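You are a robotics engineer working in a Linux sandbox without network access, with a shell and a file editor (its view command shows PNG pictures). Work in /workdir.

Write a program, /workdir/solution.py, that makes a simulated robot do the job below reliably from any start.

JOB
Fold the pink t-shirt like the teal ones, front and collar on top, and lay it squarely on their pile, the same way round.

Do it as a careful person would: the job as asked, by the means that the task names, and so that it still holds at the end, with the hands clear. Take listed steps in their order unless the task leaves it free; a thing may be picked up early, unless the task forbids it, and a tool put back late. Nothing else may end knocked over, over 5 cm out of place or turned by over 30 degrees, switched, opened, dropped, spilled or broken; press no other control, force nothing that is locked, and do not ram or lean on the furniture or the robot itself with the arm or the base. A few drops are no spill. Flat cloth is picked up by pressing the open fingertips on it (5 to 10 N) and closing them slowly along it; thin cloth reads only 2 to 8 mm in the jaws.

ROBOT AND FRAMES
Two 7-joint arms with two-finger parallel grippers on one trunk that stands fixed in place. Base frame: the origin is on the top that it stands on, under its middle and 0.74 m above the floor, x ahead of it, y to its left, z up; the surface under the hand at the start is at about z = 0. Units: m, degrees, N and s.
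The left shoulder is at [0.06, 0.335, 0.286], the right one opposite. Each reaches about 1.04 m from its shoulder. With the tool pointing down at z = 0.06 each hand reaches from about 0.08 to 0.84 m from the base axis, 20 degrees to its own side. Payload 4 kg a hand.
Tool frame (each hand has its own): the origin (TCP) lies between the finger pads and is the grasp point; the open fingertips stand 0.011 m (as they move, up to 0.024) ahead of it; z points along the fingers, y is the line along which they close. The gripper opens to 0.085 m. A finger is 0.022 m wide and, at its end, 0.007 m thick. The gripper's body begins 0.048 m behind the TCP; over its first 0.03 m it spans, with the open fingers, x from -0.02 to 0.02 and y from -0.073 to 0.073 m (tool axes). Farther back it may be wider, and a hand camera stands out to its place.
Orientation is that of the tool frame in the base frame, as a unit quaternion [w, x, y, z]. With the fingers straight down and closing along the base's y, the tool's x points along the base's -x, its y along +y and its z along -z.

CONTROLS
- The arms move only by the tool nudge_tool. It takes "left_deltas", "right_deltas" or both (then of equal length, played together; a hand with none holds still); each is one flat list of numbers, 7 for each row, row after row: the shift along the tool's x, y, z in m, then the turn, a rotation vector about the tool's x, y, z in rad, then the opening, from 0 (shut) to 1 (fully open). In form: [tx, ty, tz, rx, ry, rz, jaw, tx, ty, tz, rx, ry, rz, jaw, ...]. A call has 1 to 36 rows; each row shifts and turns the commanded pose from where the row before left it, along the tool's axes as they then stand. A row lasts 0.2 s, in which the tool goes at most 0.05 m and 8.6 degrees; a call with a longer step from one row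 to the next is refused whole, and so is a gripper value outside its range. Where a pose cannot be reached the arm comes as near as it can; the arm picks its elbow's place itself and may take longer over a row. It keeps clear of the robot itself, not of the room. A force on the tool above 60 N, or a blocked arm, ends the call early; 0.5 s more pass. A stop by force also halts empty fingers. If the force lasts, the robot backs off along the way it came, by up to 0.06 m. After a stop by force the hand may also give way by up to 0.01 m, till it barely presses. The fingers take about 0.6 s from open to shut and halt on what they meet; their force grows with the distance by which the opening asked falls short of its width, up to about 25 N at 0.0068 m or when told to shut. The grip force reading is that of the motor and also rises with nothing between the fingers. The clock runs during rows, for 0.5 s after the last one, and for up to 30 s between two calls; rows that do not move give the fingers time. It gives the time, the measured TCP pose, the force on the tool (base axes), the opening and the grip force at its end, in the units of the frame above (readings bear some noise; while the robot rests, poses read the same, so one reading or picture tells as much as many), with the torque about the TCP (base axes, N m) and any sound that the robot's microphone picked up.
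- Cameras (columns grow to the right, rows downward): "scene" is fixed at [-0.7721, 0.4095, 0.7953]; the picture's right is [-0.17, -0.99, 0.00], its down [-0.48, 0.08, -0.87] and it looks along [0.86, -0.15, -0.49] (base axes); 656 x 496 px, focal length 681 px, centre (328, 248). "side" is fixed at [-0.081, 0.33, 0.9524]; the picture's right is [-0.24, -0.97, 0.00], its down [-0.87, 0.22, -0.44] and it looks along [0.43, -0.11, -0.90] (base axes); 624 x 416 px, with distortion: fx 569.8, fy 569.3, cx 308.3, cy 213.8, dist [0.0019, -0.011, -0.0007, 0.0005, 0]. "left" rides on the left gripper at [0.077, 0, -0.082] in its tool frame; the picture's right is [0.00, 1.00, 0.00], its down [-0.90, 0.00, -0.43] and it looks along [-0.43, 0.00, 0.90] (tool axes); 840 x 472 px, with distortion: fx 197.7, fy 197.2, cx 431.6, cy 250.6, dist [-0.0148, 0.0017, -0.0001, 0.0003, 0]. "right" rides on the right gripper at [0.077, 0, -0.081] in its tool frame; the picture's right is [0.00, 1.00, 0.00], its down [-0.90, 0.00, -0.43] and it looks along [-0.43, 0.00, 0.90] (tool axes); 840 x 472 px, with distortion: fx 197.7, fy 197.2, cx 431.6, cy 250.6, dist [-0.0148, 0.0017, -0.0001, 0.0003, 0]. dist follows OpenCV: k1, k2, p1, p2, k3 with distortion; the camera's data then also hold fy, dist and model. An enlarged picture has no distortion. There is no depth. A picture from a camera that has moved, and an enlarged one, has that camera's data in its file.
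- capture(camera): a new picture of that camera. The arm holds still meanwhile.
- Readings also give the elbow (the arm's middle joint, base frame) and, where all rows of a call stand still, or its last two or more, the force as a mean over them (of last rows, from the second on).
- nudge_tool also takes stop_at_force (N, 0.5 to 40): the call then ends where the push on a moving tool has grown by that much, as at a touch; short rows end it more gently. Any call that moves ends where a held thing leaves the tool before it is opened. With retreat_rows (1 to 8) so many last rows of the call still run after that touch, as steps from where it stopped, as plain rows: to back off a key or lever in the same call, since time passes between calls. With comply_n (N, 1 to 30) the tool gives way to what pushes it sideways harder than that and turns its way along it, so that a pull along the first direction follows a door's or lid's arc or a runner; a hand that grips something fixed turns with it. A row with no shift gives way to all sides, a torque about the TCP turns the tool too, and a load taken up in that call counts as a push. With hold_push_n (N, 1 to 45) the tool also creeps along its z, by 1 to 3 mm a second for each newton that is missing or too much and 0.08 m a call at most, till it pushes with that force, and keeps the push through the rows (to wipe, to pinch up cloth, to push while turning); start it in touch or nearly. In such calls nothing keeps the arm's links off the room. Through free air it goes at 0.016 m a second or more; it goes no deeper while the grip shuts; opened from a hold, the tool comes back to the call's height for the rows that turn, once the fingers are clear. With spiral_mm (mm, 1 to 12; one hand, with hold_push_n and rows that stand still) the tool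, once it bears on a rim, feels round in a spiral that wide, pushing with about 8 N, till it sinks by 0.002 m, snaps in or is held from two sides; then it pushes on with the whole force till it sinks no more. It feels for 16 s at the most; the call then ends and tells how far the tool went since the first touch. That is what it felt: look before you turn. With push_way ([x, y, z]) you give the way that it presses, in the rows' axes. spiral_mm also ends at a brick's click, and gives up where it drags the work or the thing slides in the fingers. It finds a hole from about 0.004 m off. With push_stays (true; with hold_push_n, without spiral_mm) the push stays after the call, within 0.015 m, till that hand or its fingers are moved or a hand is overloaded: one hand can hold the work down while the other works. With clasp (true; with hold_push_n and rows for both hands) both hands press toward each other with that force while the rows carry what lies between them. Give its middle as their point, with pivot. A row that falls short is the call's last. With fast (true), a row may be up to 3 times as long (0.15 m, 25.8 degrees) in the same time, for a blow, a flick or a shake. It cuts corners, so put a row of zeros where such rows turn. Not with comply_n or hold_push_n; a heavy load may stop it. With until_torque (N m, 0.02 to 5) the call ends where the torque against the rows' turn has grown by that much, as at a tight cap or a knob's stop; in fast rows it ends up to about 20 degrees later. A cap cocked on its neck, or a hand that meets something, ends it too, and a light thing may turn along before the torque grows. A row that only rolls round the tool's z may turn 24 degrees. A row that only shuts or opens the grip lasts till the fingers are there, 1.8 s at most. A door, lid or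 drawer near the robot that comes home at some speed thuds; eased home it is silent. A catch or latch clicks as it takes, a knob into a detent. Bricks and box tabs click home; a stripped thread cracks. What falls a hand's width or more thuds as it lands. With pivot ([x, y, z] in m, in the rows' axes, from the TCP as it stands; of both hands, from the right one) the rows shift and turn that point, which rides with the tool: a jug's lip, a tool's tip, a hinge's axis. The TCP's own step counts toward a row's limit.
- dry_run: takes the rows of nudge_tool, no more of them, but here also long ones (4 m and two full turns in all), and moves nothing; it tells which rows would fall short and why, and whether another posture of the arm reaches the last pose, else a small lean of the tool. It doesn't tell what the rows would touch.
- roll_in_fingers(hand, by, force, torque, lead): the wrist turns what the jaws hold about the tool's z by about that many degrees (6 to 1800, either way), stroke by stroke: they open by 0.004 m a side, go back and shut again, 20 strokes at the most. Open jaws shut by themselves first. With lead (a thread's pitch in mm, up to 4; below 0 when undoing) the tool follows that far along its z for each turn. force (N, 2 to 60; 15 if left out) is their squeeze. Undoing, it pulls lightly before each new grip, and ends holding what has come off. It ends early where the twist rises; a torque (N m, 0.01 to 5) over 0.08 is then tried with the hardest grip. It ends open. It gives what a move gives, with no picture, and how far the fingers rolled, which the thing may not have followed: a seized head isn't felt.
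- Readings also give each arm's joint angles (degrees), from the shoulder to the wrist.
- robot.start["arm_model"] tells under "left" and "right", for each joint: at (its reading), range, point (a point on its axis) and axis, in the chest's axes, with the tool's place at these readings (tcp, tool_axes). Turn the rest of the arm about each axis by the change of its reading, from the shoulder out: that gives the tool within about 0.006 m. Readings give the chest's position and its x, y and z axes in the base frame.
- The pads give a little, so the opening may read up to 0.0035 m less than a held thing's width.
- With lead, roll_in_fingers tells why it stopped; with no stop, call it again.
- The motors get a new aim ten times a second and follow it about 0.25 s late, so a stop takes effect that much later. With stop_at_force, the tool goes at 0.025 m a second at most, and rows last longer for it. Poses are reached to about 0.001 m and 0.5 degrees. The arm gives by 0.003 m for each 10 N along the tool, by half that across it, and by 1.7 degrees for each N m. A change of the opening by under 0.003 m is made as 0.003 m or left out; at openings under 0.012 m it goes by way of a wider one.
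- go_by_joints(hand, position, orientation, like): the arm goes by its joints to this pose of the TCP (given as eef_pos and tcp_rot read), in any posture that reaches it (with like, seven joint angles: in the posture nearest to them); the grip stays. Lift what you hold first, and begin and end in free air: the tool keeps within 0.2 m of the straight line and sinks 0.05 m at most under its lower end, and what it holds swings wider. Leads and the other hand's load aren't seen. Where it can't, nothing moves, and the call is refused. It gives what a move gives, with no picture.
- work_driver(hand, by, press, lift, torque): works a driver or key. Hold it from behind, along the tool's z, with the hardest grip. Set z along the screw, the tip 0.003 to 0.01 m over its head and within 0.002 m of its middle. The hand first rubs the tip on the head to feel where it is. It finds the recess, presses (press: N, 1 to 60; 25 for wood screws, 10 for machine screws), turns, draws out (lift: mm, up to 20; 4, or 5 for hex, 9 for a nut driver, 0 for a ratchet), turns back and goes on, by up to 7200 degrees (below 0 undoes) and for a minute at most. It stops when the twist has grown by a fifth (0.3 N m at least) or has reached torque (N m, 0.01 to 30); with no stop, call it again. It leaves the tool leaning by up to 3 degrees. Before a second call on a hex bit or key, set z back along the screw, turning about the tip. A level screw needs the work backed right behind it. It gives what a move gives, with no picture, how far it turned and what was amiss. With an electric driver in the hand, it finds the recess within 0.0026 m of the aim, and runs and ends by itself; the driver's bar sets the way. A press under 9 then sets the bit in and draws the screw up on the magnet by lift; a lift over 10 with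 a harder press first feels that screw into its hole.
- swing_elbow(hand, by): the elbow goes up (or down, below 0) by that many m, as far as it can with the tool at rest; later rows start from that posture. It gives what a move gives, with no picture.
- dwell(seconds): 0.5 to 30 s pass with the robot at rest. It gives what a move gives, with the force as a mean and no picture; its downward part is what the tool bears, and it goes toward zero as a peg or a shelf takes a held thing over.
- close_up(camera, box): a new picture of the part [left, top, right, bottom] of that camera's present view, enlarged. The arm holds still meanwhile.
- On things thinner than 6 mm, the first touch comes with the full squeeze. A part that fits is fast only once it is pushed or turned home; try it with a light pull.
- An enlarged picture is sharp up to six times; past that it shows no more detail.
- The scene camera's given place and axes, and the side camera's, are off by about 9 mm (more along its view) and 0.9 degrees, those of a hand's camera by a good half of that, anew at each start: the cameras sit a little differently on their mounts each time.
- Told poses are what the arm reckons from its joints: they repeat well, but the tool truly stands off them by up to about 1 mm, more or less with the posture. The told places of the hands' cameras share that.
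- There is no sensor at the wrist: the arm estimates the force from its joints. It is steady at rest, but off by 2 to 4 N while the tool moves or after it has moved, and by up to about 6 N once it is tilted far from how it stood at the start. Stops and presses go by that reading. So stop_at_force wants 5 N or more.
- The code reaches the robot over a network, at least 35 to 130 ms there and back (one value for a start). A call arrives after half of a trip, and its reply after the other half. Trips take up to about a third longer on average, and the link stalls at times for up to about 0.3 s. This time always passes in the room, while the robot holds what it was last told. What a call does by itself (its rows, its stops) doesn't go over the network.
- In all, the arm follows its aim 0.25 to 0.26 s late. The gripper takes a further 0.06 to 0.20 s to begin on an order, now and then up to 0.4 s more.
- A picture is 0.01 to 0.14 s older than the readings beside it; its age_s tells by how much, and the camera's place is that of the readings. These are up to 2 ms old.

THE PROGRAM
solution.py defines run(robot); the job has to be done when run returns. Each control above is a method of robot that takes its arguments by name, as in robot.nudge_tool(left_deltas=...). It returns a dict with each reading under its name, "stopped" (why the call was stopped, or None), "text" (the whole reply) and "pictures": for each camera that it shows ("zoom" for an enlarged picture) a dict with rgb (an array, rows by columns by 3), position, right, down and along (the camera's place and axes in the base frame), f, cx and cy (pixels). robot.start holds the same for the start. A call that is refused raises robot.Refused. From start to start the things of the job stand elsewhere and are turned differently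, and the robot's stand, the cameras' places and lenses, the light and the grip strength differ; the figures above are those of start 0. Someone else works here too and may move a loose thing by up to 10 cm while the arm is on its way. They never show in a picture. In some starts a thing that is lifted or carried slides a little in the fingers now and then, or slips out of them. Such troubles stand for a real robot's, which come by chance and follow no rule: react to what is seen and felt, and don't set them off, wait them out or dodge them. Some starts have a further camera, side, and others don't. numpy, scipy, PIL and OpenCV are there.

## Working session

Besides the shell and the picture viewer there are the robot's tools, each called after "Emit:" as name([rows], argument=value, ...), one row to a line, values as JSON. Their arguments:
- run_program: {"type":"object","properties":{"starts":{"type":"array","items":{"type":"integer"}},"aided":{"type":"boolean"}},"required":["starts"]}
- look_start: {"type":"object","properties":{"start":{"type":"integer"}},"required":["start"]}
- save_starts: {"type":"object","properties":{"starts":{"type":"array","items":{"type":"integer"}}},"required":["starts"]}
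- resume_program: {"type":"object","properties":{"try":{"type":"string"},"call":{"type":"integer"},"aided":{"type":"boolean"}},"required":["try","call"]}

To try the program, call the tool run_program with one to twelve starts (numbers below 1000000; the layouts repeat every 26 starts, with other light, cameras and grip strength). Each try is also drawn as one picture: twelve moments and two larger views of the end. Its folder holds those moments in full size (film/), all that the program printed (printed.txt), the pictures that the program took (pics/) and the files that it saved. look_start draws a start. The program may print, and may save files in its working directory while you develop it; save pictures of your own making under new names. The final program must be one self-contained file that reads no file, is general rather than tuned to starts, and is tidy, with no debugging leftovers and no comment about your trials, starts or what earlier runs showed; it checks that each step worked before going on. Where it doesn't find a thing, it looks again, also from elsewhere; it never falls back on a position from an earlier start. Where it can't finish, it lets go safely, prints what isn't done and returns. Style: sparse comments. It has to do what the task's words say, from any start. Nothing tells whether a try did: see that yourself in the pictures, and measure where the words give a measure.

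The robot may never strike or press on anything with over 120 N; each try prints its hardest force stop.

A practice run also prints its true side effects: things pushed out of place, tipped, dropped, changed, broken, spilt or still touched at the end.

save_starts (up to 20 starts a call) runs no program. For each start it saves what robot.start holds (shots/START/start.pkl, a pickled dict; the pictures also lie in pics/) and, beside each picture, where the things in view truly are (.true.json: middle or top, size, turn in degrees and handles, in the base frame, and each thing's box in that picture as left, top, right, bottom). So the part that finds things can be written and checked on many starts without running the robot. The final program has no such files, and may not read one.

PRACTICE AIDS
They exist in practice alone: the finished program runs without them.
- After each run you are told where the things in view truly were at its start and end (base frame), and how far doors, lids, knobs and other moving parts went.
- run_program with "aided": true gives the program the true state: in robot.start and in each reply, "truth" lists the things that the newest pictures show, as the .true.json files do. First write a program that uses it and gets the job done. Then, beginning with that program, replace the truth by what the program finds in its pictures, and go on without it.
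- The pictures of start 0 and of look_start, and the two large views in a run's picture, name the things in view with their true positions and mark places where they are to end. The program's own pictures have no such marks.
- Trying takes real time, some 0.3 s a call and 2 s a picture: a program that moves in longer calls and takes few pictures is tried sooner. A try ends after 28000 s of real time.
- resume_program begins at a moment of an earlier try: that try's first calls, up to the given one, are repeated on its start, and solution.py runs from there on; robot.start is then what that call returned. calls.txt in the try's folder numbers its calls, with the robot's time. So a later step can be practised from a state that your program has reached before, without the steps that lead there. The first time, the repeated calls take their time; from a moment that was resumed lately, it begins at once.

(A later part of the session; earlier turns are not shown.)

```bash
cd /workdir; ls; wc -l src/*.py x_exp.py; cat src/a_core.py
```

```text
base.py
kin.py
layouts.py
mock
p1.py
p2.py
p3.py
pics
runs
shots
solution.py
src
start0
tmp
x_exp.py
x_look.py
  390 src/a_core.py
  112 src/b_moves.py
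  420 src/c_sight.py
  258 src/d_job.py
  158 x_exp.py
 1338 total
"""Fold the pink t-shirt like the teal ones and lay it on their pile."""
import itertools

import cv2
import numpy as np
from scipy import ndimage, optimize
from scipy.spatial.transform import Rotation

HANDS = ('left', 'right')
UP = np.array([0.0, 0.0, 1.0])
JAW = 0.085
PAD = 0.022  # from the TCP to the ends of the shut fingers


def rot(axis, angle):
    angle = np.asarray(angle, float)
    i, j = (axis + 1) % 3, (axis + 2) % 3
    m = np.zeros(angle.shape + (3, 3))
    m[..., axis, axis] = 1
    m[..., i, i] = m[..., j, j] = np.cos(angle)
    m[..., j, i] = np.sin(angle)
    m[..., i, j] = -np.sin(angle)
    return m


def facing(yaw, tilt=0.0, side=0.0):
    """Fingers down, camera toward yaw; tilt swings the fingers toward the camera, side across it."""
    return rot(2, yaw) @ rot(1, -np.asarray(tilt)) @ rot(0, np.pi + np.asarray(side))


def rotvec(m):
    return Rotation.from_matrix(m).as_rotvec()


def turned(v):
    return Rotation.from_rotvec(v).as_matrix()


def wrap(a):
    return (a + np.pi) % (2 * np.pi) - np.pi


def unit(v):
    return v / (np.linalg.norm(v, axis=-1, keepdims=True) + 1e-12)


def heading(v):
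    return np.arctan2(v[..., 1], v[..., 0])


def along(a):
    return np.stack([np.cos(a), np.sin(a)], -1)


def perp(v):
    return np.stack([-v[..., 1], v[..., 0]], -1)


def dist(a, b):
    return np.linalg.norm(np.subtract(a, b), axis=-1)


def at(xy, z):
    return np.array([xy[0], xy[1], z], float)


def over(x, limit):
    return np.maximum(x - limit, 0)


# ---------------------------------------------------------------- arms

TOOL_BALLS = np.array([[0, 0, -0.22, 0.048], [0, 0, -0.14, 0.046], [0.05, 0.024, -0.163, 0.03], [0.05, -0.024, -0.163, 0.03],
                       [0, 0.024, -0.072, 0.039], [0, -0.024, -0.072, 0.039], [0.077, 0, -0.092, 0.024], [0, 0, -0.012, 0.026]])
RADII = np.r_[[0.066] * 3, [0.06] * 3, TOOL_BALLS[:, 3]]
POST = np.array([[0.01, 0, 0.05, 0.065]] + [[-0.06, 0, z, 0.03] for z in np.arange(0.1, 1.0, 0.05)])


class Arm:
    """The arm with its elbow up: angles are swing, shoulder, elbow, forearm roll, wrist, hand roll."""

    def __init__(self, model, chest):
        pts = np.array(model['point']) + chest
        self.shoulder = at(pts[0], pts[1, 2])
        self.upper, self.fore = dist(pts[3], pts[1]), dist(pts[5], pts[3])
        self.hand = dist(np.array(model['tcp']) + chest, pts[5])
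        self.sign = np.sign(model['axis'][0][2])
        self.limit = np.radians(model['range'])[[0, 1, 3, 4, 5, 6], 1]
        self.column = np.array([[*self.shoulder[:2], z, 0.052] for z in np.arange(0.03, 0.3, 0.05)])

    def solve(self, p, r):
        w = p - self.hand * r[..., 2] - self.shoulder
        reach = np.linalg.norm(w, axis=-1)
        bend = np.arccos(np.clip((reach ** 2 - self.upper ** 2 - self.fore ** 2) / (2 * self.upper * self.fore), -1, 1))
        lean = (np.arctan2(np.hypot(w[..., 0], w[..., 1]), w[..., 2])
                - np.arctan2(self.fore * np.sin(bend), self.upper + self.fore * np.cos(bend)))
        swing = heading(w)
        m = rot(1, -lean - bend) @ rot(2, -swing) @ r * [-1, -1, 1]
        roll = wrap(2 * np.arctan2(m[..., 1, 2], m[..., 0, 2])) / 2
        m = rot(2, -roll) @ m
        wrist = np.arctan2(m[..., 0, 2], m[..., 2, 2])
        return np.stack([swing, lean, bend, roll, wrist, np.arctan2(m[..., 1, 0], m[..., 1, 1])], -1)

    def links(self, q):
        upper = rot(2, q[..., 0]) @ rot(1, q[..., 1])
        fore = upper @ rot(1, q[..., 2])
        r = fore @ rot(2, q[..., 3]) @ rot(1, q[..., 4]) @ rot(2, q[..., 5]) * [-1, -1, 1]
        elbow = self.shoulder + self.upper * upper[..., 2]
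        wrist = elbow + self.fore * fore[..., 2]
        return wrist + self.hand * r[..., 2], r, elbow, wrist

    def balls(self, q, elbow=None):
        p, r, usual, wrist = self.links(q)
        elbow = usual if elbow is None else elbow
        arm = [a + (b - a) * k / 3 for a, b in ((self.shoulder, elbow), (elbow, wrist)) for k in (1, 2, 3)]
        return np.concatenate([np.stack(arm, -2), p[..., None, :] + TOOL_BALLS[:, :3] @ np.swapaxes(r, -1, -2)], -2)

    def strain(self, q):
        """Above 1 near the joints' ends and the singular postures."""
        d = np.degrees(np.abs(q))
        room = np.degrees(self.limit) - d
        return ((over(14, room[..., [0, 5]]) / 5) ** 2).sum(-1) + (over(7, room[..., 2]) / 2.5) ** 2 \
            + (over(10, room[..., 4]) / 4) ** 2 + (over(32, d[..., 2]) / 8) ** 2 + (over(d[..., 3], 35) / 25) ** 2 \
            + (over(d[..., 5], 110) / 120) ** 2

    def drift(self, path, q):
        """The angles and elbow places that the least joint motion gives along a path of poses."""
        q, angles, elbows = np.insert(q, 2, 0), [], []
        for goal, turn in path:
            for _ in range(2):
                r, p, axes, points = np.eye(3), self.shoulder, [], []
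                for axis, angle, length in zip((2, 1, 2, 1, 2, 1, 2), q, (0, 0, self.upper, 0, self.fore, 0, self.hand)):
                    axes.append(r[:, axis])
                    points.append(p)
                    r = r @ rot(axis, angle)
                    p = p + length * r[:, 2]
                jacobian = np.c_[np.cross(axes, p - points), axes].T
                error = np.r_[goal - p, np.cross((r * [-1, -1, 1]).T, turn.T).sum(0) / 2]
                q = q + jacobian.T @ np.linalg.solve(jacobian @ jacobian.T + 1e-4 * np.eye(6), error)
            angles.append(np.delete(q, 2))
            elbows.append(points[3])
        return np.array(angles), np.array(elbows)

    def joints(self, q):
        s = self.sign
        return np.degrees([s * q[0], q[1], 0, q[2], -s * q[3], q[4], -s * q[5]])


def gap(a, ra, b, rb):
    d = (a * a).sum(-1)[..., :, None] + (b * b).sum(-1)[..., None, :] - 2 * a @ np.swapaxes(b, -1, -2)
    return (np.sqrt(np.maximum(d, 0)) - ra[:, None] - rb).min((-1, -2))


def crowding(clearance):
    return (over(0.03, clearance) / 0.014) ** 2


def lines(start, poses, pace=None, swing=0.145):
    """Straight lines through the poses, the hands in step."""
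    rows, last = {h: [] for h in poses}, dict(start)
    for goals in zip(*poses.values()):
        goals = dict(zip(poses, goals))
        turn = {h: rotvec(last[h][1].T @ g['r']) for h, g in goals.items()}
        n = int(np.ceil(max(max(dist(g['p'], last[h][0]) / (pace or g['speed']), np.linalg.norm(turn[h]) / swing, 0.5)
                            for h, g in goals.items())))
        for h, g in goals.items():
            p, r = last[h]
            rows[h] += [(p + (g['p'] - p) * i / n, r @ turned(turn[h] * i / n)) for i in range(1, n + 1)]
            last[h] = g['p'], g['r']
    return rows


class Way:
    """A place for the fingertips. The jaws close along `jaws` (any way if None), give or take `slack` degrees;
    `level` keeps both tips at one height."""

    def __init__(self, p, jaws=None, slack=0, level=False, speed=0.04):
        self.p, self.jaws, self.slack, self.level, self.speed = np.array(p, float), jaws, slack, level, speed


class Planner:
    def __init__(self, start):
        self.arm = {h: Arm(start['arm_model'][h], np.array(start['chest position'])) for h in HANDS}
        self.fixed = np.vstack([POST] + [a.column for a in self.arm.values()])
        self.walls = []

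    def hindrance(self, hand, q, angles=None, elbow=None):
        arm = self.arm[hand]
        b = arm.balls(q, elbow)
        cost = arm.strain(q) if angles is None else arm.strain(angles * [1, 1, 1, 0.3, 1, 1])
        cost = cost + crowding(gap(b[..., 3:, :], RADII[3:], self.fixed[:, :3], self.fixed[:, 3]) + 0.005)
        cost = cost + crowding((b[..., :-1, 2] - RADII[:-1]).min(-1) + 0.005)
        for normal, offset in self.walls:
            cost = cost + crowding((offset - b[..., :2] @ normal - RADII).min(-1) - 0.01)
        return cost, b

    def choices(self, hand, way, most=70):
        if way.jaws is None:
            yaws, twist = np.radians(np.arange(0, 360, 30)), np.zeros(12)
        else:
            offs = np.radians(np.arange(-(way.slack // 15), way.slack // 15 + 1) * 15)
            twist = np.r_[offs, offs + np.pi]
            yaws = way.jaws + np.pi / 2 + twist
        tilts = np.radians([0, -10, 10, -20, 20, -30, 30, -40, 40])
        sides = np.radians([0] if way.level else [0, -15, 15, -30, 30])
        k, tilt, side = (g.ravel() for g in np.meshgrid(np.arange(len(yaws)), tilts, sides))
        r = facing(yaws[k], tilt, side)
        p = way.p - PAD * r[..., 2] + np.outer(0.011 * np.abs(np.sin(tilt)) * way.level, UP)
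        q = self.arm[hand].solve(p, r)
        cost, balls = self.hindrance(hand, q)
        hard = cost.copy()
        cost = cost + (tilt / 0.6) ** 2 * (1.0 if way.level else 0.25) + (side / 0.6) ** 2 * 0.4
        cost = cost + 0.3 * (wrap(2 * twist[k]) / 2) ** 2 / np.radians(max(way.slack, 15)) ** 2
        rank = np.zeros(len(k))
        for i in range(len(yaws)):
            rank[k == i] = cost[k == i].argsort().argsort()
        keep = np.lexsort((cost, rank + 100 * (hard > 12)))[:most]
        return dict(p=p[keep], r=r[keep], q=q[keep], cost=cost[keep], hard=hard[keep], balls=balls[keep], twist=twist[k][keep],
                    bound=way.jaws is not None)

    def plan(self, tracks, now=None):
        """Best tool orientations along both hands' tracks: total cost, worst hindrance, poses by hand."""
        count = len(tracks['left'])
        steps = [[self.choices(h, tracks[h][k]) for h in HANDS] for k in range(count)]
        total, back, pairs = None, [], []
        for k, (a, b) in enumerate(steps):
            pair = crowding(gap(a['balls'][:, None], RADII, b['balls'][None], RADII))
            pairs.append(pair)
            here = pair + a['cost'][:, None] + b['cost']
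            if k == 0:
                if now:
                    first = [self.change(now[h], c) for h, c in zip(HANDS, steps[0])]
                    here = here + first[0].T + first[1]
                total = here
                continue
            ta, tb = (self.change(u, v) for u, v in zip(steps[k - 1], steps[k]))
            part = total[:, None, :] + ta[:, :, None]
            ia, part = part.argmin(0), part.min(0)
            part = part[:, :, None] + tb[None]
            back.append((ia, part.argmin(1)))
            total = part.min(1) + here
        i, j = np.unravel_index(total.argmin(), total.shape)
        picks = [(i, j)]
        for ia, ib in back[::-1]:
            j = ib[i, j]
            i = ia[i, j]
            picks.insert(0, (i, j))
        worst = max(pair[i, j] + max(a['hard'][i], b['hard'][j]) for pair, (a, b), (i, j) in zip(pairs, steps, picks))
        poses = {h: [dict({key: s[n][key][ij[n]] for key in ('p', 'r', 'q', 'twist')}, speed=w.speed, bound=s[n]['bound'])
                     for s, ij, w in zip(steps, picks, tracks[h])] for n, h in enumerate(HANDS)}
        return total.min(), worst, poses

    def rehearse(self, poses):
        """The worst hindrance on the lines between the poses, with the elbows where they would drift."""
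        rows = lines({h: (poses[h][0]['p'], poses[h][0]['r']) for h in HANDS}, poses, pace=0.06, swing=0.25)
        cost, balls = 0, []
        for h in HANDS:
            q = self.arm[h].solve(*(np.array(x) for x in zip(*rows[h])))
            c, b = self.hindrance(h, q, *self.arm[h].drift(rows[h], poses[h][0]['q']))
            cost = cost + c
            balls.append(b)
        return (cost + crowding(gap(balls[0], RADII, balls[1], RADII))).max()

    def choose(self, options, rehearsals=4):
        """The best of several (cost, steps, label): its cost, worst hindrance, poses and label."""
        plans = []
        for extra, steps, label in options:
            cost, worst, poses = self.plan({h: [s[h] for s in steps] for h in HANDS})
            plans.append([cost + extra, worst, poses, label])
        plans.sort(key=lambda plan: plan[0])
        for k, plan in enumerate(plans[:rehearsals]):
            if k and plan[0] > min(p[0] for p in plans[:k]):
                break
            worst = self.rehearse(plan[2])
            plan[:2] = plan[0] + over(worst, plan[1]), max(worst, plan[1])
        return min(plans[:max(rehearsals, 1)], key=lambda plan: plan[0])

    @staticmethod
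    def change(u, v):
        dq = np.atleast_2d(u['q'])[:, None] - v['q']
        dq[..., 5] += dq[..., 3] * np.cos(v['q'][:, 4])
        cost = (dq ** 2) @ [0.5, 0.5, 0.5, 0.5, 1.0, 0.4] + 100.0 * (np.abs(dq[..., 5]) > 2.6) + 100.0 * (np.abs(dq[..., 3]) > 1.7)
        ru = u['r'].reshape(-1, 3, 3)
        cost = cost + 2.0 * ((ru[:, None, :, 2] - v['r'][:, :, 2]) ** 2).sum(-1)
        if u['bound'] and v['bound']:
            cost = cost + 5.0 * wrap(np.atleast_1d(u['twist'])[:, None] - v['twist']) ** 2
        return cost


class Robot:
    def __init__(self, robot):
        self.link, self.state = robot, robot.start
        self.planner = Planner(robot.start)
        self.arm = self.planner.arm
        self.jaw = {h: min(1.0, robot.start[h + '_opening'] / JAW) for h in HANDS}

    def pose(self, hand):
        w, x, y, z = self.state[hand + '_tcp_rot']
        return np.array(self.state[hand + '_eef_pos']), Rotation.from_quat([x, y, z, w]).as_matrix()

    def tip(self, hand):
        p, r = self.pose(hand)
        return p + PAD * r[:, 2]

    def posture(self, hand):
        return self.arm[hand].solve(*self.pose(hand))

    def holds(self, hand):
        return self.jaw[hand] == 0 and self.state[hand + '_opening'] > 0.0009

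    def play(self, rows, **options):
        """rows: for each hand a list of (position, rotation, opening). Returns why it stopped, if it did."""
        for first in range(0, len(next(iter(rows.values()))), 36):
            args = {}
            for hand, path in rows.items():
                p, r = self.pose(hand)
                flat = []
                for p1, r1, jaw in path[first:first + 36]:
                    longest = 0.14 if options.get('fast') else 0.0495
                    shift, turn = r.T @ (p1 - p), rotvec(r.T @ r1)
                    shift *= min(1, longest / (np.linalg.norm(shift) + 1e-12))
                    turn *= min(1, 3 * longest / (np.linalg.norm(turn) + 1e-12))
                    flat += [*shift, *turn, min(max(jaw, 0), 1)]
                    p, r = p + r @ shift, r @ turned(turn)
                args[hand + '_deltas'] = [float(v) for v in flat]
                self.jaw[hand] = flat[-1]
            self.state = self.link.nudge_tool(**args, **options)
            if self.state['stopped']:
                return self.state['stopped']
        return None

    def rows(self, poses, jaw=None):
        rows = lines({h: self.pose(h) for h in poses}, poses)
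        return {h: [(p, r, (jaw or {}).get(h, self.jaw[h])) for p, r in rows[h]] for h in rows}

    def follow(self, poses, jaw=None, **options):
        return self.play(self.rows(poses, jaw), **options)

    def shift(self, moves, speed=0.04, jaw=None, **options):
        return self.follow({h: [dict(p=self.pose(h)[0] + d, r=self.pose(h)[1], speed=speed)] for h, d in moves.items()}, jaw, **options)

    def straighten(self, hand, q=None):
        """Brings the elbow back over the line from shoulder to hand, and the arm to the angles q if given."""
        arm = self.arm[hand]
        p, r = self.pose(hand) if q is None else arm.links(q)[:2]
        like = arm.joints(self.posture(hand) if q is None else q)
        if np.abs(like - self.state[hand + '_joint angles']).max() < 12:
            return True
        x, y, z, w = Rotation.from_matrix(r).as_quat()
        try:
            self.state = self.link.go_by_joints(hand=hand, position=p.tolist(), orientation=[float(v) for v in (w, x, y, z)],
                                                like=like.tolist())
        except self.link.Refused:
            return False
        return not self.state['stopped']

    def travel(self, goal, jaw=None):
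        """Empty hands through free air to the arm angles in goal."""
        for _ in range(3):
            start = {h: self.posture(h) for h in HANDS}
            end = {h: goal.get(h, start[h]) for h in HANDS}
            s = np.linspace(0, 1, 241)
            timings = [(s, s), (s ** 0.5, s ** 2), (s ** 2, s ** 0.5), (np.minimum(2 * s, 1), over(2 * s, 1)),
                       (over(2 * s, 1), np.minimum(2 * s, 1))]
            best = None
            for n, (timing, rise) in enumerate(itertools.product(timings, ((0, 0), (1, 1), (1, 0), (0, 1)))):
                q, balls, cost = {}, [], 0
                for h, t, up in zip(HANDS, timing, rise):
                    q[h] = start[h] + np.outer(t, end[h] - start[h])
                    q[h] = q[h] + np.outer(np.sin(np.pi * t) * up * (h in goal), [0, -0.25, 0, 0, 0.25, 0])
                    c, b = self.planner.hindrance(h, q[h][::8])
                    floor = min(b[0, -1, 2], b[-1, -1, 2], 0.13) - 0.005
                    cost = cost + c + (over(floor, b[:, -1, 2]) / 0.01) ** 2
                    balls.append(b)
                cost = (cost + crowding(gap(balls[0], RADII, balls[1], RADII))).max() + 0.02 * n
                if best is None or cost < best[0]:
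                    best = cost, q
            path = {h: self.arm[h].links(best[1][h])[:2] for h in HANDS}
            effort = np.max([np.maximum(dist(p[1:], p[:-1]) / 0.044, np.linalg.norm(
                rotvec(np.swapaxes(r[:-1], 1, 2) @ r[1:]), axis=1) / 0.13) for p, r in path.values()], 0)
            effort = np.r_[0, np.cumsum(effort)]
            marks = np.searchsorted(effort, np.linspace(0, effort[-1], int(effort[-1]) + 2)[1:]).clip(0, 240)
            marks[-1] = 240
            self.play({h: [(path[h][0][i], path[h][1][i], (jaw or {}).get(h, self.jaw[h])) for i in marks] for h in HANDS})
            for h in HANDS:
                self.straighten(h)
            if all(dist(self.pose(h)[0], path[h][0][-1]) < 0.006
                   and np.linalg.norm(rotvec(self.pose(h)[1].T @ path[h][1][-1])) < 0.05 for h in HANDS):
                return True
        return False
```

```bash
cd /workdir; cat src/b_moves.py
```

```text
# ---------------------------------------------------------------- handling cloth

def by_hand(steps):
    return {h: [s[h] for s in steps] for h in HANDS}


def part(poses, first, last=None):
    return {h: p[first:last] for h, p in poses.items()}


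def bar(centre, angle, span, z, slack=30, **how):
    """Both hands on a level line; the angle runs from the right hand to the left."""
    return {h: Way(at(centre + s * along(angle) * span / 2, z), angle + np.pi / 2, slack, **how) for h, s in zip(HANDS, (1, -1))}


def natural(angle):
    return wrap(angle - np.pi / 2) + np.pi / 2


def lift_steps(grips, centre, angle, span, height, floor=0.0, rise=0.12, slack=45):
    """From a pinch at the grips (left, right) up to hanging at centre."""
    c0, a0, s0 = np.mean(grips, 0), natural(heading(grips[0] - grips[1])), dist(*grips)
    steps = [bar(c0, a0, s0, floor, 0, level=True), bar(c0, a0, s0, rise, min(slack, 30))]
    count = max(2, int(np.ceil(abs(angle - a0) / 0.8)))
    for t in np.arange(1, count + 1) / count:
        steps.append(bar(c0 + (centre - c0) * t ** 1.3, a0 + (angle - a0) * t, s0 + (span - s0) * t, rise + (height - rise) * t ** 0.5, slack))
    return steps


class Hands(Robot):
    def __init__(self, robot):
        super().__init__(robot)
        self.mount = {}
        for h in HANDS:
            (p, r), cam = self.pose(h), robot.start['pictures'][h]
            self.mount[h] = r.T @ (cam['position'] - p), r.T @ np.array([cam['right'], cam['down'], cam['along']]).T

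    def vantage(self, points):
        """Arm angles from which both hand cameras see the points."""
        centre, found = points.mean(0), {}
        for h, side in zip(HANDS, (1, -1)):
            dx, dy, z, yaw, tilt = (g.ravel() for g in np.meshgrid([-0.06, 0.02, 0.1], [0.04, 0.13, 0.22, 0.32], [0.26, 0.34, 0.42, 0.48],
                                                                   np.radians(np.arange(0, 360, 20)), [-0.4, -0.2, 0, 0.2, 0.4]))
            p, r = np.c_[centre[0] + dx, centre[1] + side * dy, z], facing(yaw, tilt)
            q = self.arm[h].solve(p, r)
            cost, balls = self.planner.hindrance(h, q)
            eye = p + r @ self.mount[h][0]
            ray = (points - eye[:, None]) @ (r @ self.mount[h][1])
            x, y = (ray[..., k] / np.maximum(ray[..., 2], 0.01) for k in (0, 1))
            cost = cost + 40 * (over(np.abs(x), 1.6) + over(-y, 1.15) + over(y, 0.1)).mean(1)
            cost = cost + 2.0 * (dist(eye[:, :2], centre[:2]) / eye[:, 2]) ** 2 + 1.5 * z + 0.05 * ((q - self.posture(h)) ** 2).sum(1)
            keep = np.concatenate([np.flatnonzero(dy == d)[np.argsort(cost[dy == d])[:12]] for d in np.unique(dy)])
            found[h] = q[keep], cost[keep], balls[keep]
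        (qa, ca, ba), (qb, cb, bb) = found['left'], found['right']
        total = ca[:, None] + cb + crowding(gap(ba[:, None], RADII, bb[None], RADII) - 0.04)
        i, j = np.unravel_index(total.argmin(), total.shape)
        return {'left': qa[i], 'right': qb[j]}

    def hover(self, poses, width):
        goal = {h: self.arm[h].solve(poses[h][0]['p'] + 0.08 * UP, poses[h][0]['r']) for h in HANDS}
        return self.travel(goal, dict.fromkeys(HANDS, width / JAW))

    def pinch(self, poses, width, thick, push=7):
        """Presses the open fingertips on the cloth and shuts them."""
        if self.follow({h: [dict(poses[h][0], p=poses[h][0]['p'] + (thick + 0.003) * UP, speed=0.03)] for h in HANDS}):
            return False
        rows = {}
        for h in HANDS:
            p, r = self.pose(h)
            rows[h] = [(p + 0.0004 * (k % 2) * r[:, 0], r, share * width / JAW) for k, share in enumerate((1, 1, 1, 0.5, 0, 0, 0))]
        self.play(rows, hold_push_n=push)
        return all(self.holds(h) for h in HANDS)

    def carry(self, poses):
        """Follows the poses for as long as a hand holds the cloth."""
        rows = self.rows(poses)
        while True:
            before = sum(self.holds(h) for h in HANDS)
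            if not self.play(rows):
                return True
            if not 0 < sum(self.holds(h) for h in HANDS) < before:
                return False
            here = np.argmin(sum(dist([row[0] for row in rows[h]], self.pose(h)[0]) for h in rows))
            rows = part(rows, min(here + 1, len(rows['left']) - 1))

    def stretch(self, most):
        """Draws the hands apart until the cloth is taut, to `most` at the widest."""
        line = self.tip('left') - self.tip('right')
        out = unit(line * [1, 1, 0])
        room = (most - np.linalg.norm(line)) / 2
        if room > 0.002 and all(self.holds(h) for h in HANDS):
            if self.shift({'left': out * room, 'right': -out * room}, speed=0.004, stop_at_force=6) and all(self.holds(h) for h in HANDS):
                self.note('taut')
                self.shift({'left': -out * 0.006, 'right': out * 0.006})
        return dist(self.tip('left'), self.tip('right'))

    def shake(self, way):
        swings = 0.05 * np.array([1, -1, 1, -1, 1, -1, 0, 0])
        self.play({h: [(self.pose(h)[0] + way * s, self.pose(h)[1], 0) for s in swings] for h in HANDS}, fast=True)

    def let_go(self, slide=np.zeros(3), width=0.04):
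        rows = {}
        for h in HANDS:
            p, r = self.pose(h)
            rows[h] = [(p + slide * t + 0.0004 * (k % 2) * UP, r, width / JAW) for k, t in enumerate((0, 0.1, 0.4, 0.7, 1))]
            rows[h] += [(p + slide + z * UP, r, width / JAW) for z in (0.02, 0.05, 0.09)]
        self.play(rows)

    def note(self, *words):
        pass
```

```bash
cd /workdir; cat src/c_sight.py
```

```text
# ---------------------------------------------------------------- cameras

def disc(radius):
    return cv2.getStructuringElement(cv2.MORPH_ELLIPSE, (2 * radius + 1,) * 2)


def opened(mask, radius):
    return cv2.morphologyEx(np.uint8(mask), cv2.MORPH_OPEN, disc(radius)) > 0


def closed(mask, radius):
    return cv2.morphologyEx(np.uint8(mask), cv2.MORPH_CLOSE, disc(radius)) > 0


def blur(image, sigma):
    return cv2.GaussianBlur(np.float32(image), (0, 0), sigma)


def largest(mask):
    labels, count = ndimage.label(mask)
    return labels == 1 + np.bincount(labels.ravel())[1:].argmax() if count else mask


class View:
    """A hand camera's picture as brightness and two colour ratios, each against the table top's."""

    def __init__(self, picture, hand, balls=()):
        self.hand, self.rgb = hand, np.asarray(picture['rgb'])
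        self.told = np.array(picture['position']), np.array([picture[k] for k in ('right', 'down', 'along')]).T
        self.eye, self.axes = self.told
        self.k = np.array([[picture['f'], 0, picture['cx']], [0, picture.get('fy', picture['f']), picture['cy']], [0, 0, 1]])
        self.lens = np.array(picture.get('dist', np.zeros(5)), float)
        self.clear = np.ones(self.rgb.shape[:2], np.uint8)
        self.clear[max(0, int(self.k[1, 2] + 0.15 * self.k[1, 1])):] = 0
        for *centre, radius in balls:
            sight = np.subtract(centre, self.eye)
            if sight @ self.axes[:, 2] > 0.06:
                rim = along(np.arange(12) * np.pi / 6) @ np.linalg.svd(sight[None])[2][1:] * radius + centre
                cv2.fillConvexPoly(self.clear, np.int32(np.clip(self.pixels(rim), -2000, 3000)).T.copy(), 0)
        r, g, b = np.moveaxis(np.log(blur(self.rgb, 0.6) + 4), -1, 0)
        grey = (np.abs(r - g) < 0.22) & (np.abs(b - g) < 0.28) & (self.clear > 0) & (self.rgb.max(-1) < 250)
        self.tone = np.dstack([(r + g + b) / 3, r - g, b - g])
        if grey.sum() > 500:
            self.tone -= np.median(self.tone[grey & (g >= np.percentile(g[grey], 65))], 0)

    def correct(self, error):
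        self.eye, self.axes = self.told[0] + self.told[1] @ error[:3], self.told[1] @ turned(error[3:])

    def rays(self, pixels):
        flat = cv2.undistortPoints(np.asarray(pixels, float).reshape(-1, 1, 2), self.k, self.lens)[:, 0]
        return unit(np.c_[flat, np.ones(len(flat))])

    def pixels(self, points):
        ray = (points - self.eye) @ self.axes
        x, y = (ray[..., k] / np.maximum(ray[..., 2], 1e-3) for k in (0, 1))
        k1, k2, p1, p2, _ = self.lens
        rr = x * x + y * y
        gain = np.where(rr < 7, 1 + k1 * rr + k2 * rr * rr, 9)
        x, y = x * gain + 2 * p1 * x * y + p2 * (rr + 2 * x * x), y * gain + p1 * (rr + 2 * y * y) + 2 * p2 * x * y
        return np.float32(self.k[0, 0] * x + self.k[0, 2]), np.float32(self.k[1, 1] * y + self.k[1, 2])

    def above(self, xy, z):
        """Brightness, redness and blueness at these places on a level plane, and which of them are in sight."""
        u, v = self.pixels(np.dstack([xy, np.zeros(xy.shape[:2]) + z]))
        tone = cv2.remap(self.tone, u, v, cv2.INTER_LINEAR, borderMode=cv2.BORDER_REPLICATE)
        return (*np.moveaxis(tone, -1, 0), cv2.remap(self.clear, u, v, cv2.INTER_NEAREST) > 0)


class Grid:
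    """A square map; columns run along x, rows along y."""

    def __init__(self, centre, reach, step):
        self.step, self.corner = step, np.asarray(centre, float)[:2] - reach
        ticks = np.arange(int(2 * reach / step) + 1) * step
        self.xy = self.corner + np.dstack(np.meshgrid(ticks, ticks))

    def read(self, image, xy):
        cell = (np.asarray(xy) - self.corner) / self.step
        return ndimage.map_coordinates(np.float32(image), [cell[..., 1].ravel(), cell[..., 0].ravel()], order=1,
                                       mode='nearest').reshape(cell.shape[:-1])

    def pick(self, image, xy):
        cell = np.clip((xy - self.corner) / self.step + 0.5, 0, len(image) - 1).astype(int)
        return image[cell[..., 1], cell[..., 0]]

    def depth(self, mask):
        """How far each cell lies inside the mask; below 0 outside."""
        inside, outside = (cv2.distanceTransform(np.uint8(m), cv2.DIST_L2, 5) for m in (mask, ~mask))
        return np.clip(np.where(mask, inside - 0.5, 0.5 - outside) * self.step, -2, 2)

    def draw(self, polygon):
        return cv2.fillPoly(np.zeros(self.xy.shape[:2], np.uint8), [np.int32((polygon - self.corner) / self.step * 16)], 1, shift=4) > 0


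def is_pink(light, red, blue):
    return (red > 0.25) & (blue > 0.14 * red) & (blue < 0.6 * red + 0.05) & (light > -2.2)


def is_teal(light, red, blue):
    return (red < -0.3) & (np.abs(blue) < 0.25)


def is_print(light, red, blue):
    return (red > 0.3) & (blue > -0.4 * red) & (blue < 0.05 * red) & (light > -2)


def is_top(light, red, blue):
    return (np.abs(red) < 0.08) & (np.abs(blue) < 0.08) & (light > -1.1)


def shared_features(views):
    """For each two of the views, the rays to the spots that both show."""
    sift, found, pairs = cv2.SIFT_create(2000, contrastThreshold=0.008), [], []
    for view in views:
        grey = np.uint8(np.sqrt(cv2.cvtColor(view.rgb, cv2.COLOR_RGB2GRAY) / 255) * 255)
        keys, marks = sift.detectAndCompute(grey, view.clear)
        if len(keys) > 10:
            found.append((view, view.rays([k.pt for k in keys]), marks))
    for (a, ra, ma), (b, rb, mb) in itertools.combinations(found, 2):
        if dist(a.told[0], b.told[0]) > 0.05:
            matches = cv2.BFMatcher().knnMatch(ma, mb, k=2)
            i, j = np.array([(m.queryIdx, m.trainIdx) for m, n in matches if m.distance < 0.8 * n.distance], int).reshape(-1, 2).T
            pairs.append((a, b, ra[i], rb[j]))
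    return pairs


def mount_errors(pairs):
    """How each camera sits off its told place: rays to one spot have to meet."""
    def misses(x):
        out = []
        for a, b, ra, rb in pairs:
            for view in (a, b):
                view.correct(x.reshape(2, 6)[HANDS.index(view.hand)])
            base, ra, rb = unit(b.eye - a.eye), ra @ a.axes.T, rb @ b.axes.T
            na, nb = np.cross(base, ra), np.cross(base, rb)
            out.append((na * rb).sum(1) / np.sqrt((na * na).sum(1) + (nb * nb).sum(1) + 1e-9))
        return out

    x, spread = np.zeros(12), np.tile([0.003] * 3 + [0.005] * 3, 2)
    for limit, noise in ((0.035, 0.008), (0.012, 0.004), (0.005, 0.003)):
        pairs = [(a, b, ra[abs(m) < limit], rb[abs(m) < limit]) for (a, b, ra, rb), m in zip(pairs, misses(x))]
        x = optimize.least_squares(lambda x: np.concatenate([np.arcsinh(m / noise) for m in misses(x)] + [x / spread]), x, x_scale=spread).x
    return dict(zip(HANDS, x.reshape(2, 6)))


# ---------------------------------------------------------------- the table and the pile

def place(points, pose):
    """From a garment's own axes (across, toward its collar) to the table."""
    pose, points = np.asarray(pose), np.asarray(points)
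    ahead = along(pose[..., None, 2])
    flat = points.reshape(-1, 2)
    return (pose[..., None, :2] - flat[:, :1] * perp(ahead) + flat[:, 1:] * ahead).reshape(pose.shape[:-1] + points.shape)


def local(points, pose):
    ahead, offset = along(pose[2]), np.asarray(points)[..., :2] - pose[:2]
    return np.stack([offset @ -perp(ahead), offset @ ahead], -1)


def votes(views, grid, z, test):
    """In what share of the views each cell passes the test, and in how many it is seen."""
    yes = seen = 0
    for view in views:
        *tone, clear = view.above(grid.xy, z)
        yes, seen = yes + (test(*tone) & clear), seen + clear
    return yes / np.maximum(seen, 1), seen


def find_table(views):
    """The four edges of the top as (outward normal, offset), and those of them that have a wall behind."""
    grid = Grid((0.2, 0), 1.0, 0.004)

    def bare(light, red, blue):
        crack = light < cv2.morphologyEx(light, cv2.MORPH_CLOSE, disc(3)) - 0.22
        cloth = cv2.dilate(np.uint8(is_pink(light, red, blue) | is_teal(light, red, blue)), disc(4)) > 0
        return is_top(light, red, blue) & ~crack | cloth

    share, seen = votes(views, grid, 0, bare)
    on, off = share > 0.6, (share <= 0.6) & (seen > 0)
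    solid = opened(on, 4)
    rim = grid.xy[off & (cv2.dilate(np.uint8(solid), disc(1)) > 0)]
    seed = np.array([0.15, 0])

    def support(angle):
        normal = along(angle)
        points = rim[grid.read(solid, rim - 0.02 * normal) > 0.5]
        counts = np.histogram(points @ normal - seed @ normal, np.arange(0.1, 1.1, grid.step))[0]
        return np.convolve(counts, [1, 1, 1], 'same') * grid.step

    angle = max(np.radians(np.arange(0, 90, 0.5)), key=lambda a: sum(support(a + k * np.pi / 2).max() for k in range(4)))
    floor = votes(views, grid, 0, lambda light, red, blue: blue < -0.3)[0] > 0.5
    edges = []
    for k in range(4):
        normal, lengths = along(angle + k * np.pi / 2), support(angle + k * np.pi / 2)
        first = np.argmax(lengths >= min(0.2, lengths.max()))
        edges.append((normal, seed @ normal + 0.1 + grid.step * (first + lengths[first:first + 4].argmax())))
    beyond = [grid.xy @ normal - offset for normal, offset in edges]
    walls = []
    for k, edge in enumerate(edges):
        band = (beyond[k] > 0.04) & (beyond[k] < 0.3) & (beyond[k - 1] < 0) & (beyond[(k + 1) % 4] < 0) & (seen > 0)
        if band.sum() < 200 or floor[band].mean() < 0.1 and on[band].mean() < 0.5:
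            walls.append(edge)
    return edges, walls


def mirrored(half):
    half = np.array(half, float)
    return np.vstack([half, half[-2:0:-1] * [-1, 1]])


def outline(polygon, spacing):
    """Evenly spaced points round a polygon that runs anticlockwise, their outward normals and their sides' numbers."""
    points, normals, sides = [], [], []
    for k, (a, b) in enumerate(zip(polygon, np.roll(polygon, -1, 0))):
        count = max(1, round(dist(a, b) / spacing))
        points += [a + (b - a) * (i + 0.5) / count for i in range(count)]
        normals += [-perp(unit(b - a))] * count
        sides += [min(k, len(polygon) - 1 - k)] * count
    return np.array(points), np.array(normals), np.array(sides)


# Patterns, from the middle of the bottom edge round the right side to the neck.
FOLDED = mirrored([[0, -0.11], [0.082, -0.106], [0.09, -0.01], [0.09, 0.086], [0.062, 0.096], [0.05, 0.107], [0.025, 0.097], [0, 0.095]])
SHIRT = mirrored([[0, -0.212], [0.158, -0.212], [0.158, 0.032], [0.195, 0.021], [0.24, 0.095], [0.125, 0.172], [0.06, 0.198],
                  [0.047, 0.212], [0.025, 0.202], [0, 0.2]])
HEM, SEAM, UNDERARM, CUFF, SLEEVE, SHOULDER, COLLAR = range(7)
PILE_TOP = 0.042


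def find_pile(views, edges):
    """The pose of the top teal shirt, by how much its outline misses the pattern, and how much worse another way round fits."""
    grid = Grid((0.25, 0), 0.8, 0.002)
    (top, seen), (foot, _) = (votes(views, grid, z, is_teal) for z in (PILE_TOP - 0.006, 0.012))
    mask = largest(opened((top > 0.9) & (foot > 0.9) & (margin(edges, grid.xy) > -0.03), 2))
    if mask.sum() * grid.step ** 2 < 0.015:
        return None, 1.0, 0.0
    depth, points = grid.depth(ndimage.binary_fill_holes(mask)), outline(FOLDED, 0.006)[0]
    known = grid.depth(seen > 0) > 0.008
    centre, _, turn = cv2.minAreaRect(np.float32(grid.xy[mask]))

    def misses(pose):
        spots = place(points, pose)
        return np.where(grid.read(known, spots) > 0.5, grid.read(depth, spots), 0.002)

    fits = [optimize.least_squares(misses, [*centre, np.radians(turn + 90 * k)], loss='soft_l1', f_scale=0.004, x_scale=[1, 1, 10])
            for k in range(4)]
    best, second = sorted(fits, key=lambda fit: fit.cost)[:2]
    return best.x, np.sqrt(np.mean(best.fun ** 2)), second.cost / best.cost


def margin(edges, xy):
    return np.min([offset - xy @ normal for normal, offset in edges], 0)


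# ---------------------------------------------------------------- the shirt

def shirt_mask(views, grid, z):
    """The cells that every view shows as shirt, and those of them that show its print."""
    hits, marks, seen = 0, 0, 0
    for view in views:
        light, red, blue, clear = view.above(grid.xy, z)
        pink, brown = opened(is_pink(light, red, blue), 1), opened(is_print(light, red, blue), 2)
        cream = opened((blue < -0.06) & (red < 0.16) & (light > -0.8), 2) & (grid.depth(brown) > -0.06)
        hits = hits + (ndimage.binary_fill_holes(closed(pink | brown | cream, 1)) & clear)
        marks, seen = marks + (brown & clear), seen + clear
    return (hits == seen) & (seen > 0), (marks == seen) & (seen > 0), seen


class Cloth:
    """The shirt from above: its outline, the stitching along it and the height of its surface."""

    def __init__(self, views, centre, edges, floor=0.0, reach=0.36):
        self.views, self.floor, self.grid = views, floor, Grid(centre, reach, 0.002)
        grid = self.grid
        mask, marks, seen = shirt_mask(views, grid, floor + 0.004)
        self.mask = largest(opened(mask & (margin(edges, grid.xy) > -0.06), 1))
        self.area = self.mask.sum() * grid.step ** 2
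        self.found = self.area > 0.004
        if not self.found:
            return
        self.cells = grid.xy[self.mask]
        self.centre = self.cells.mean(0)
        self.print = grid.xy[marks & self.mask]
        self.depth = grid.depth(self.mask)
        contour = max(cv2.findContours(np.uint8(self.mask), cv2.RETR_EXTERNAL, cv2.CHAIN_APPROX_NONE)[0], key=len)[::-1, 0]
        path = ndimage.gaussian_filter1d(grid.corner + contour * grid.step, 1.5, axis=0, mode='wrap')
        length = np.r_[0, np.cumsum(dist(path[1:], path[:-1]))]
        self.rim = np.stack([np.interp(np.arange(0, length[-1], 0.004), length, path[:, k]) for k in (0, 1)], -1)
        self.normals = -perp(unit(np.roll(self.rim, -3, 0) - np.roll(self.rim, 3, 0)))
        self.hidden = grid.read(np.pad(seen[1:-1, 1:-1] == 0, 1, constant_values=True), self.rim + 0.006 * self.normals) > 0.2
        self.stitched = self.stitching()

    def stitching(self):
        """How clearly a dark line runs along the rim, a finger's width inside it."""
        inward, aside = np.arange(0.003, 0.0235, 0.001), np.arange(-0.012, 0.0125, 0.002)
        xy = self.rim[:, None, None] - inward[:, None, None] * self.normals[:, None, None] + aside[:, None] * perp(self.normals)[:, None, None]
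        total = count = 0
        for view in self.views:
            light, _, _, clear = view.above(xy.reshape(len(xy), -1, 2), self.floor + 0.004)
            profile = light.reshape(xy.shape[:-1]).mean(-1)
            dip = np.minimum(profile[:, :-8], profile[:, 8:]) - profile[:, 4:-4]
            total, count = total + dip.max(1) * clear.all(1), count + clear.all(1)
        return total / np.maximum(count, 1)

    def grip(self, target, jaws, width, firm=0.0):
        """The place nearest to the target at which both fingertips stand on the cloth; `firm` resists a shift along the jaws."""
        spots = self.cells[np.argsort(dist(self.cells, target))[:1500]]
        pads = place([[a, b * width / 2] for a in (-0.009, 0.009) for b in (-1, 1)], [0, 0, jaws])
        short = over(0.003, self.grid.read(self.depth, spots[:, None] + pads)).max(1)
        return spots[np.argmin(dist(spots, target) + 2.5 * short + firm * np.abs((spots - target) @ along(jaws)))]

    def tips(self):
        """The corners that stand out of the outline, each with how much it looks like a free end of the shirt."""
        filled = self.grid.read(cv2.filter2D(np.float32(self.mask), -1, disc(20) / disc(20).sum()), self.rim)
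        heights, found = self.heights(), []
        for k in np.flatnonzero((filled == ndimage.minimum_filter1d(filled, 15, mode='wrap')) & (filled < 0.44) & ~self.hidden):
            near = dist(self.cells, self.rim[k]) < 0.04
            inward = unit(self.cells[near].mean(0) - self.rim[k])
            height = np.percentile(heights[self.mask][near], 55)
            stitched = np.mean(np.roll(self.stitched, 6 - k)[:13] > 0.025)
            found.append((self.rim[k] + 0.012 * inward, 0.25 * (0.44 - filled[k]) + 0.02 * stitched - 2.5 * height, height))
        return found

    def heights(self):
        """The height at which the last two views' textures agree best, for each cell."""
        levels, scores = self.floor + np.arange(-0.008, 0.085, 0.004), []
        for z in levels:
            a, b = (blur(x, 0.5) - blur(x, 2.5) for x in (view.above(self.grid.xy, z)[0] for view in self.views[-2:]))
            a, b = (x / np.sqrt(blur(x * x, 3) + 1e-4) for x in (a, b))
            scores.append(blur(a * b * self.mask, 4))
        return levels[np.argmax(scores, 0)] - self.floor


class Fit:
    """The shirt's pattern laid over the outline, with some shear and stretch; `seen` marks where the two agree."""
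    points, normals, parts = outline(SHIRT, 0.012)
    weights = np.where((parts > SEAM) & (parts < SHOULDER), 0.4, 1.0) * np.where(parts >= COLLAR, 1.5, 1)

    def __init__(self, cloth, pose):
        self.cloth, self.x = cloth, np.r_[pose, 0, 0, 0]
        for reach in (0.025, 0.018, 0.012, 0.01):
            near, seen = self.match(reach)
            target, normal, points = cloth.rim[near[seen]], cloth.normals[near[seen]], self.points[seen]
            weight = self.weights[seen, None] / 0.012
            prior = np.diag(1 / np.array([0.05, 0.05, 0.3, 0.1, 0.04, 0.03]))
            slopes = np.stack([((self.place(points, self.x + 1e-4 * e) - self.place(points)) * normal).sum(1) / 1e-4 for e in np.eye(6)], 1)
            misses = ((target - self.place(points)) * normal).sum(1, keepdims=True)
            step = np.linalg.lstsq(np.vstack([slopes * weight, prior]), np.r_[(misses * weight)[:, 0], 0, 0, 0, -prior[3:, 3:] @ self.x[3:]], rcond=None)
            self.x = self.x + step[0]
        self.near, self.seen = self.match(0.011)
        self.stitched = self.seen & (cloth.stitched[self.near] > 0.025)
        inside = cloth.grid.draw(self.place(SHIRT))
        self.stray = (cloth.mask & (cloth.grid.depth(inside) < -0.012)).sum() * cloth.grid.step ** 2
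        self.cover = (cloth.mask & inside).sum() / max(inside.sum(), 1)
        worth = self.weights * np.where(self.parts == HEM, np.where(self.stitched, 1.6, 0.2), 1) \
            * np.where((self.parts == SEAM) & self.stitched, 0.3, 1)
        self.score = 0.012 * worth[self.seen].sum() - 18 * self.stray
        self.pose = self.x[:3]

    def place(self, points, x=None):
        x = self.x if x is None else x
        return place(np.asarray(points) @ [[1 + x[4], x[3] / 2], [x[3] / 2, 1 + x[5]]], x[:3])

    def match(self, reach):
        spots = self.place(self.points)
        agree = place(self.normals, [0, 0, self.x[2]]) @ self.cloth.normals.T
        apart = dist(spots[:, None], self.cloth.rim) + (agree < 0.86) + self.cloth.hidden
        return apart.argmin(1), apart.min(1) < reach

    def share(self, flags, part, side=0, near=None, reach=0.05):
        """How much of a part of the pattern, on one side or near a point, is flagged."""
        chosen = (self.parts == part) & (self.points[:, 0] * side >= 0)
        if near is not None:
            chosen &= dist(self.points, near) < reach
        return flags[chosen].mean()

    @classmethod
    def best(cls, cloth):
        rim, normals, stitched = cloth.rim[::2], cloth.normals[::2], cloth.stitched[::2] > 0.025
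        worth = cls.weights[:, None] * np.where(cls.parts[:, None] == HEM, np.where(stitched, 1.6, 0.2), 1)
        grid, peaks = Grid(cloth.centre, 0.2, 0.008), []
        bins = [grid.corner[k] + grid.step * (np.arange(len(grid.xy) + 1) - 0.5) for k in (1, 0)]
        for angle in np.radians(np.arange(0, 360, 4)):
            i, j = np.nonzero(place(cls.normals, [0, 0, angle]) @ normals.T > 0.93)
            centres = rim[j] - place(cls.points, [0, 0, angle])[i]
            tally = blur(np.histogram2d(centres[:, 1], centres[:, 0], bins, weights=worth[i, j])[0], 1)
            peaks.append((tally.max(), np.r_[grid.xy.reshape(-1, 2)[tally.argmax()], angle]))
        peaks.sort(key=lambda peak: -peak[0])
        return max((cls(cloth, pose) for _, pose in peaks[:24]), key=lambda fit: fit.score)


class Band:
    """A shirt with its sides folded in, measured in its own axes."""

    def __init__(self, cloth, ahead):
        self.cloth = cloth
        centre, _, turn = cv2.minAreaRect(np.float32(cloth.cells))
        self.pose = np.r_[centre, ahead + wrap(4 * (np.radians(turn) - ahead)) / 4]
        for _ in range(2):
            cells = local(cloth.cells, self.pose)
            self.stations = np.arange(cells[:, 1].min() + 0.02, cells[:, 1].max() - 0.04, 0.006)
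            self.sides = np.array([(u.min(), u.max()) for u in (cells[np.abs(cells[:, 1] - v) < 0.003, 0] for v in self.stations)])
            slope, middle = np.polyfit(self.stations, self.sides.mean(1), 1)
            self.pose = np.r_[place([middle, 0], self.pose), self.pose[2] - slope]
        self.width, self.taper = np.median(np.diff(self.sides)), np.polyfit(self.stations, np.diff(self.sides)[:, 0], 1)[0]
        cells, across = local(cloth.cells, self.pose), np.arange(-0.45, 0.45, 0.01) * self.width
        ends = np.array([(v.min(), v.max()) for v in (cells[np.abs(cells[:, 0] - u) < 0.002, 1] for u in across)])
        shifts = np.arange(-0.04, 0.04, 0.002)
        misses = ends[:, 1] - np.interp(np.abs(across - shifts[:, None]), *SHIRT[9:3:-1].T)
        level = np.median(misses, 1)
        fault = np.abs(misses - level[:, None]).mean(1)
        self.neck, self.neck_fault = shifts[fault.argmin()], fault.min()
        self.top, self.bottom = level[fault.argmin()] + SHIRT[:, 1].max(), np.median(ends[:, 0])
        self.length = self.top - self.bottom

    def edges(self, v):
        return np.array([np.interp(v, self.stations, side) for side in self.sides.T])
```

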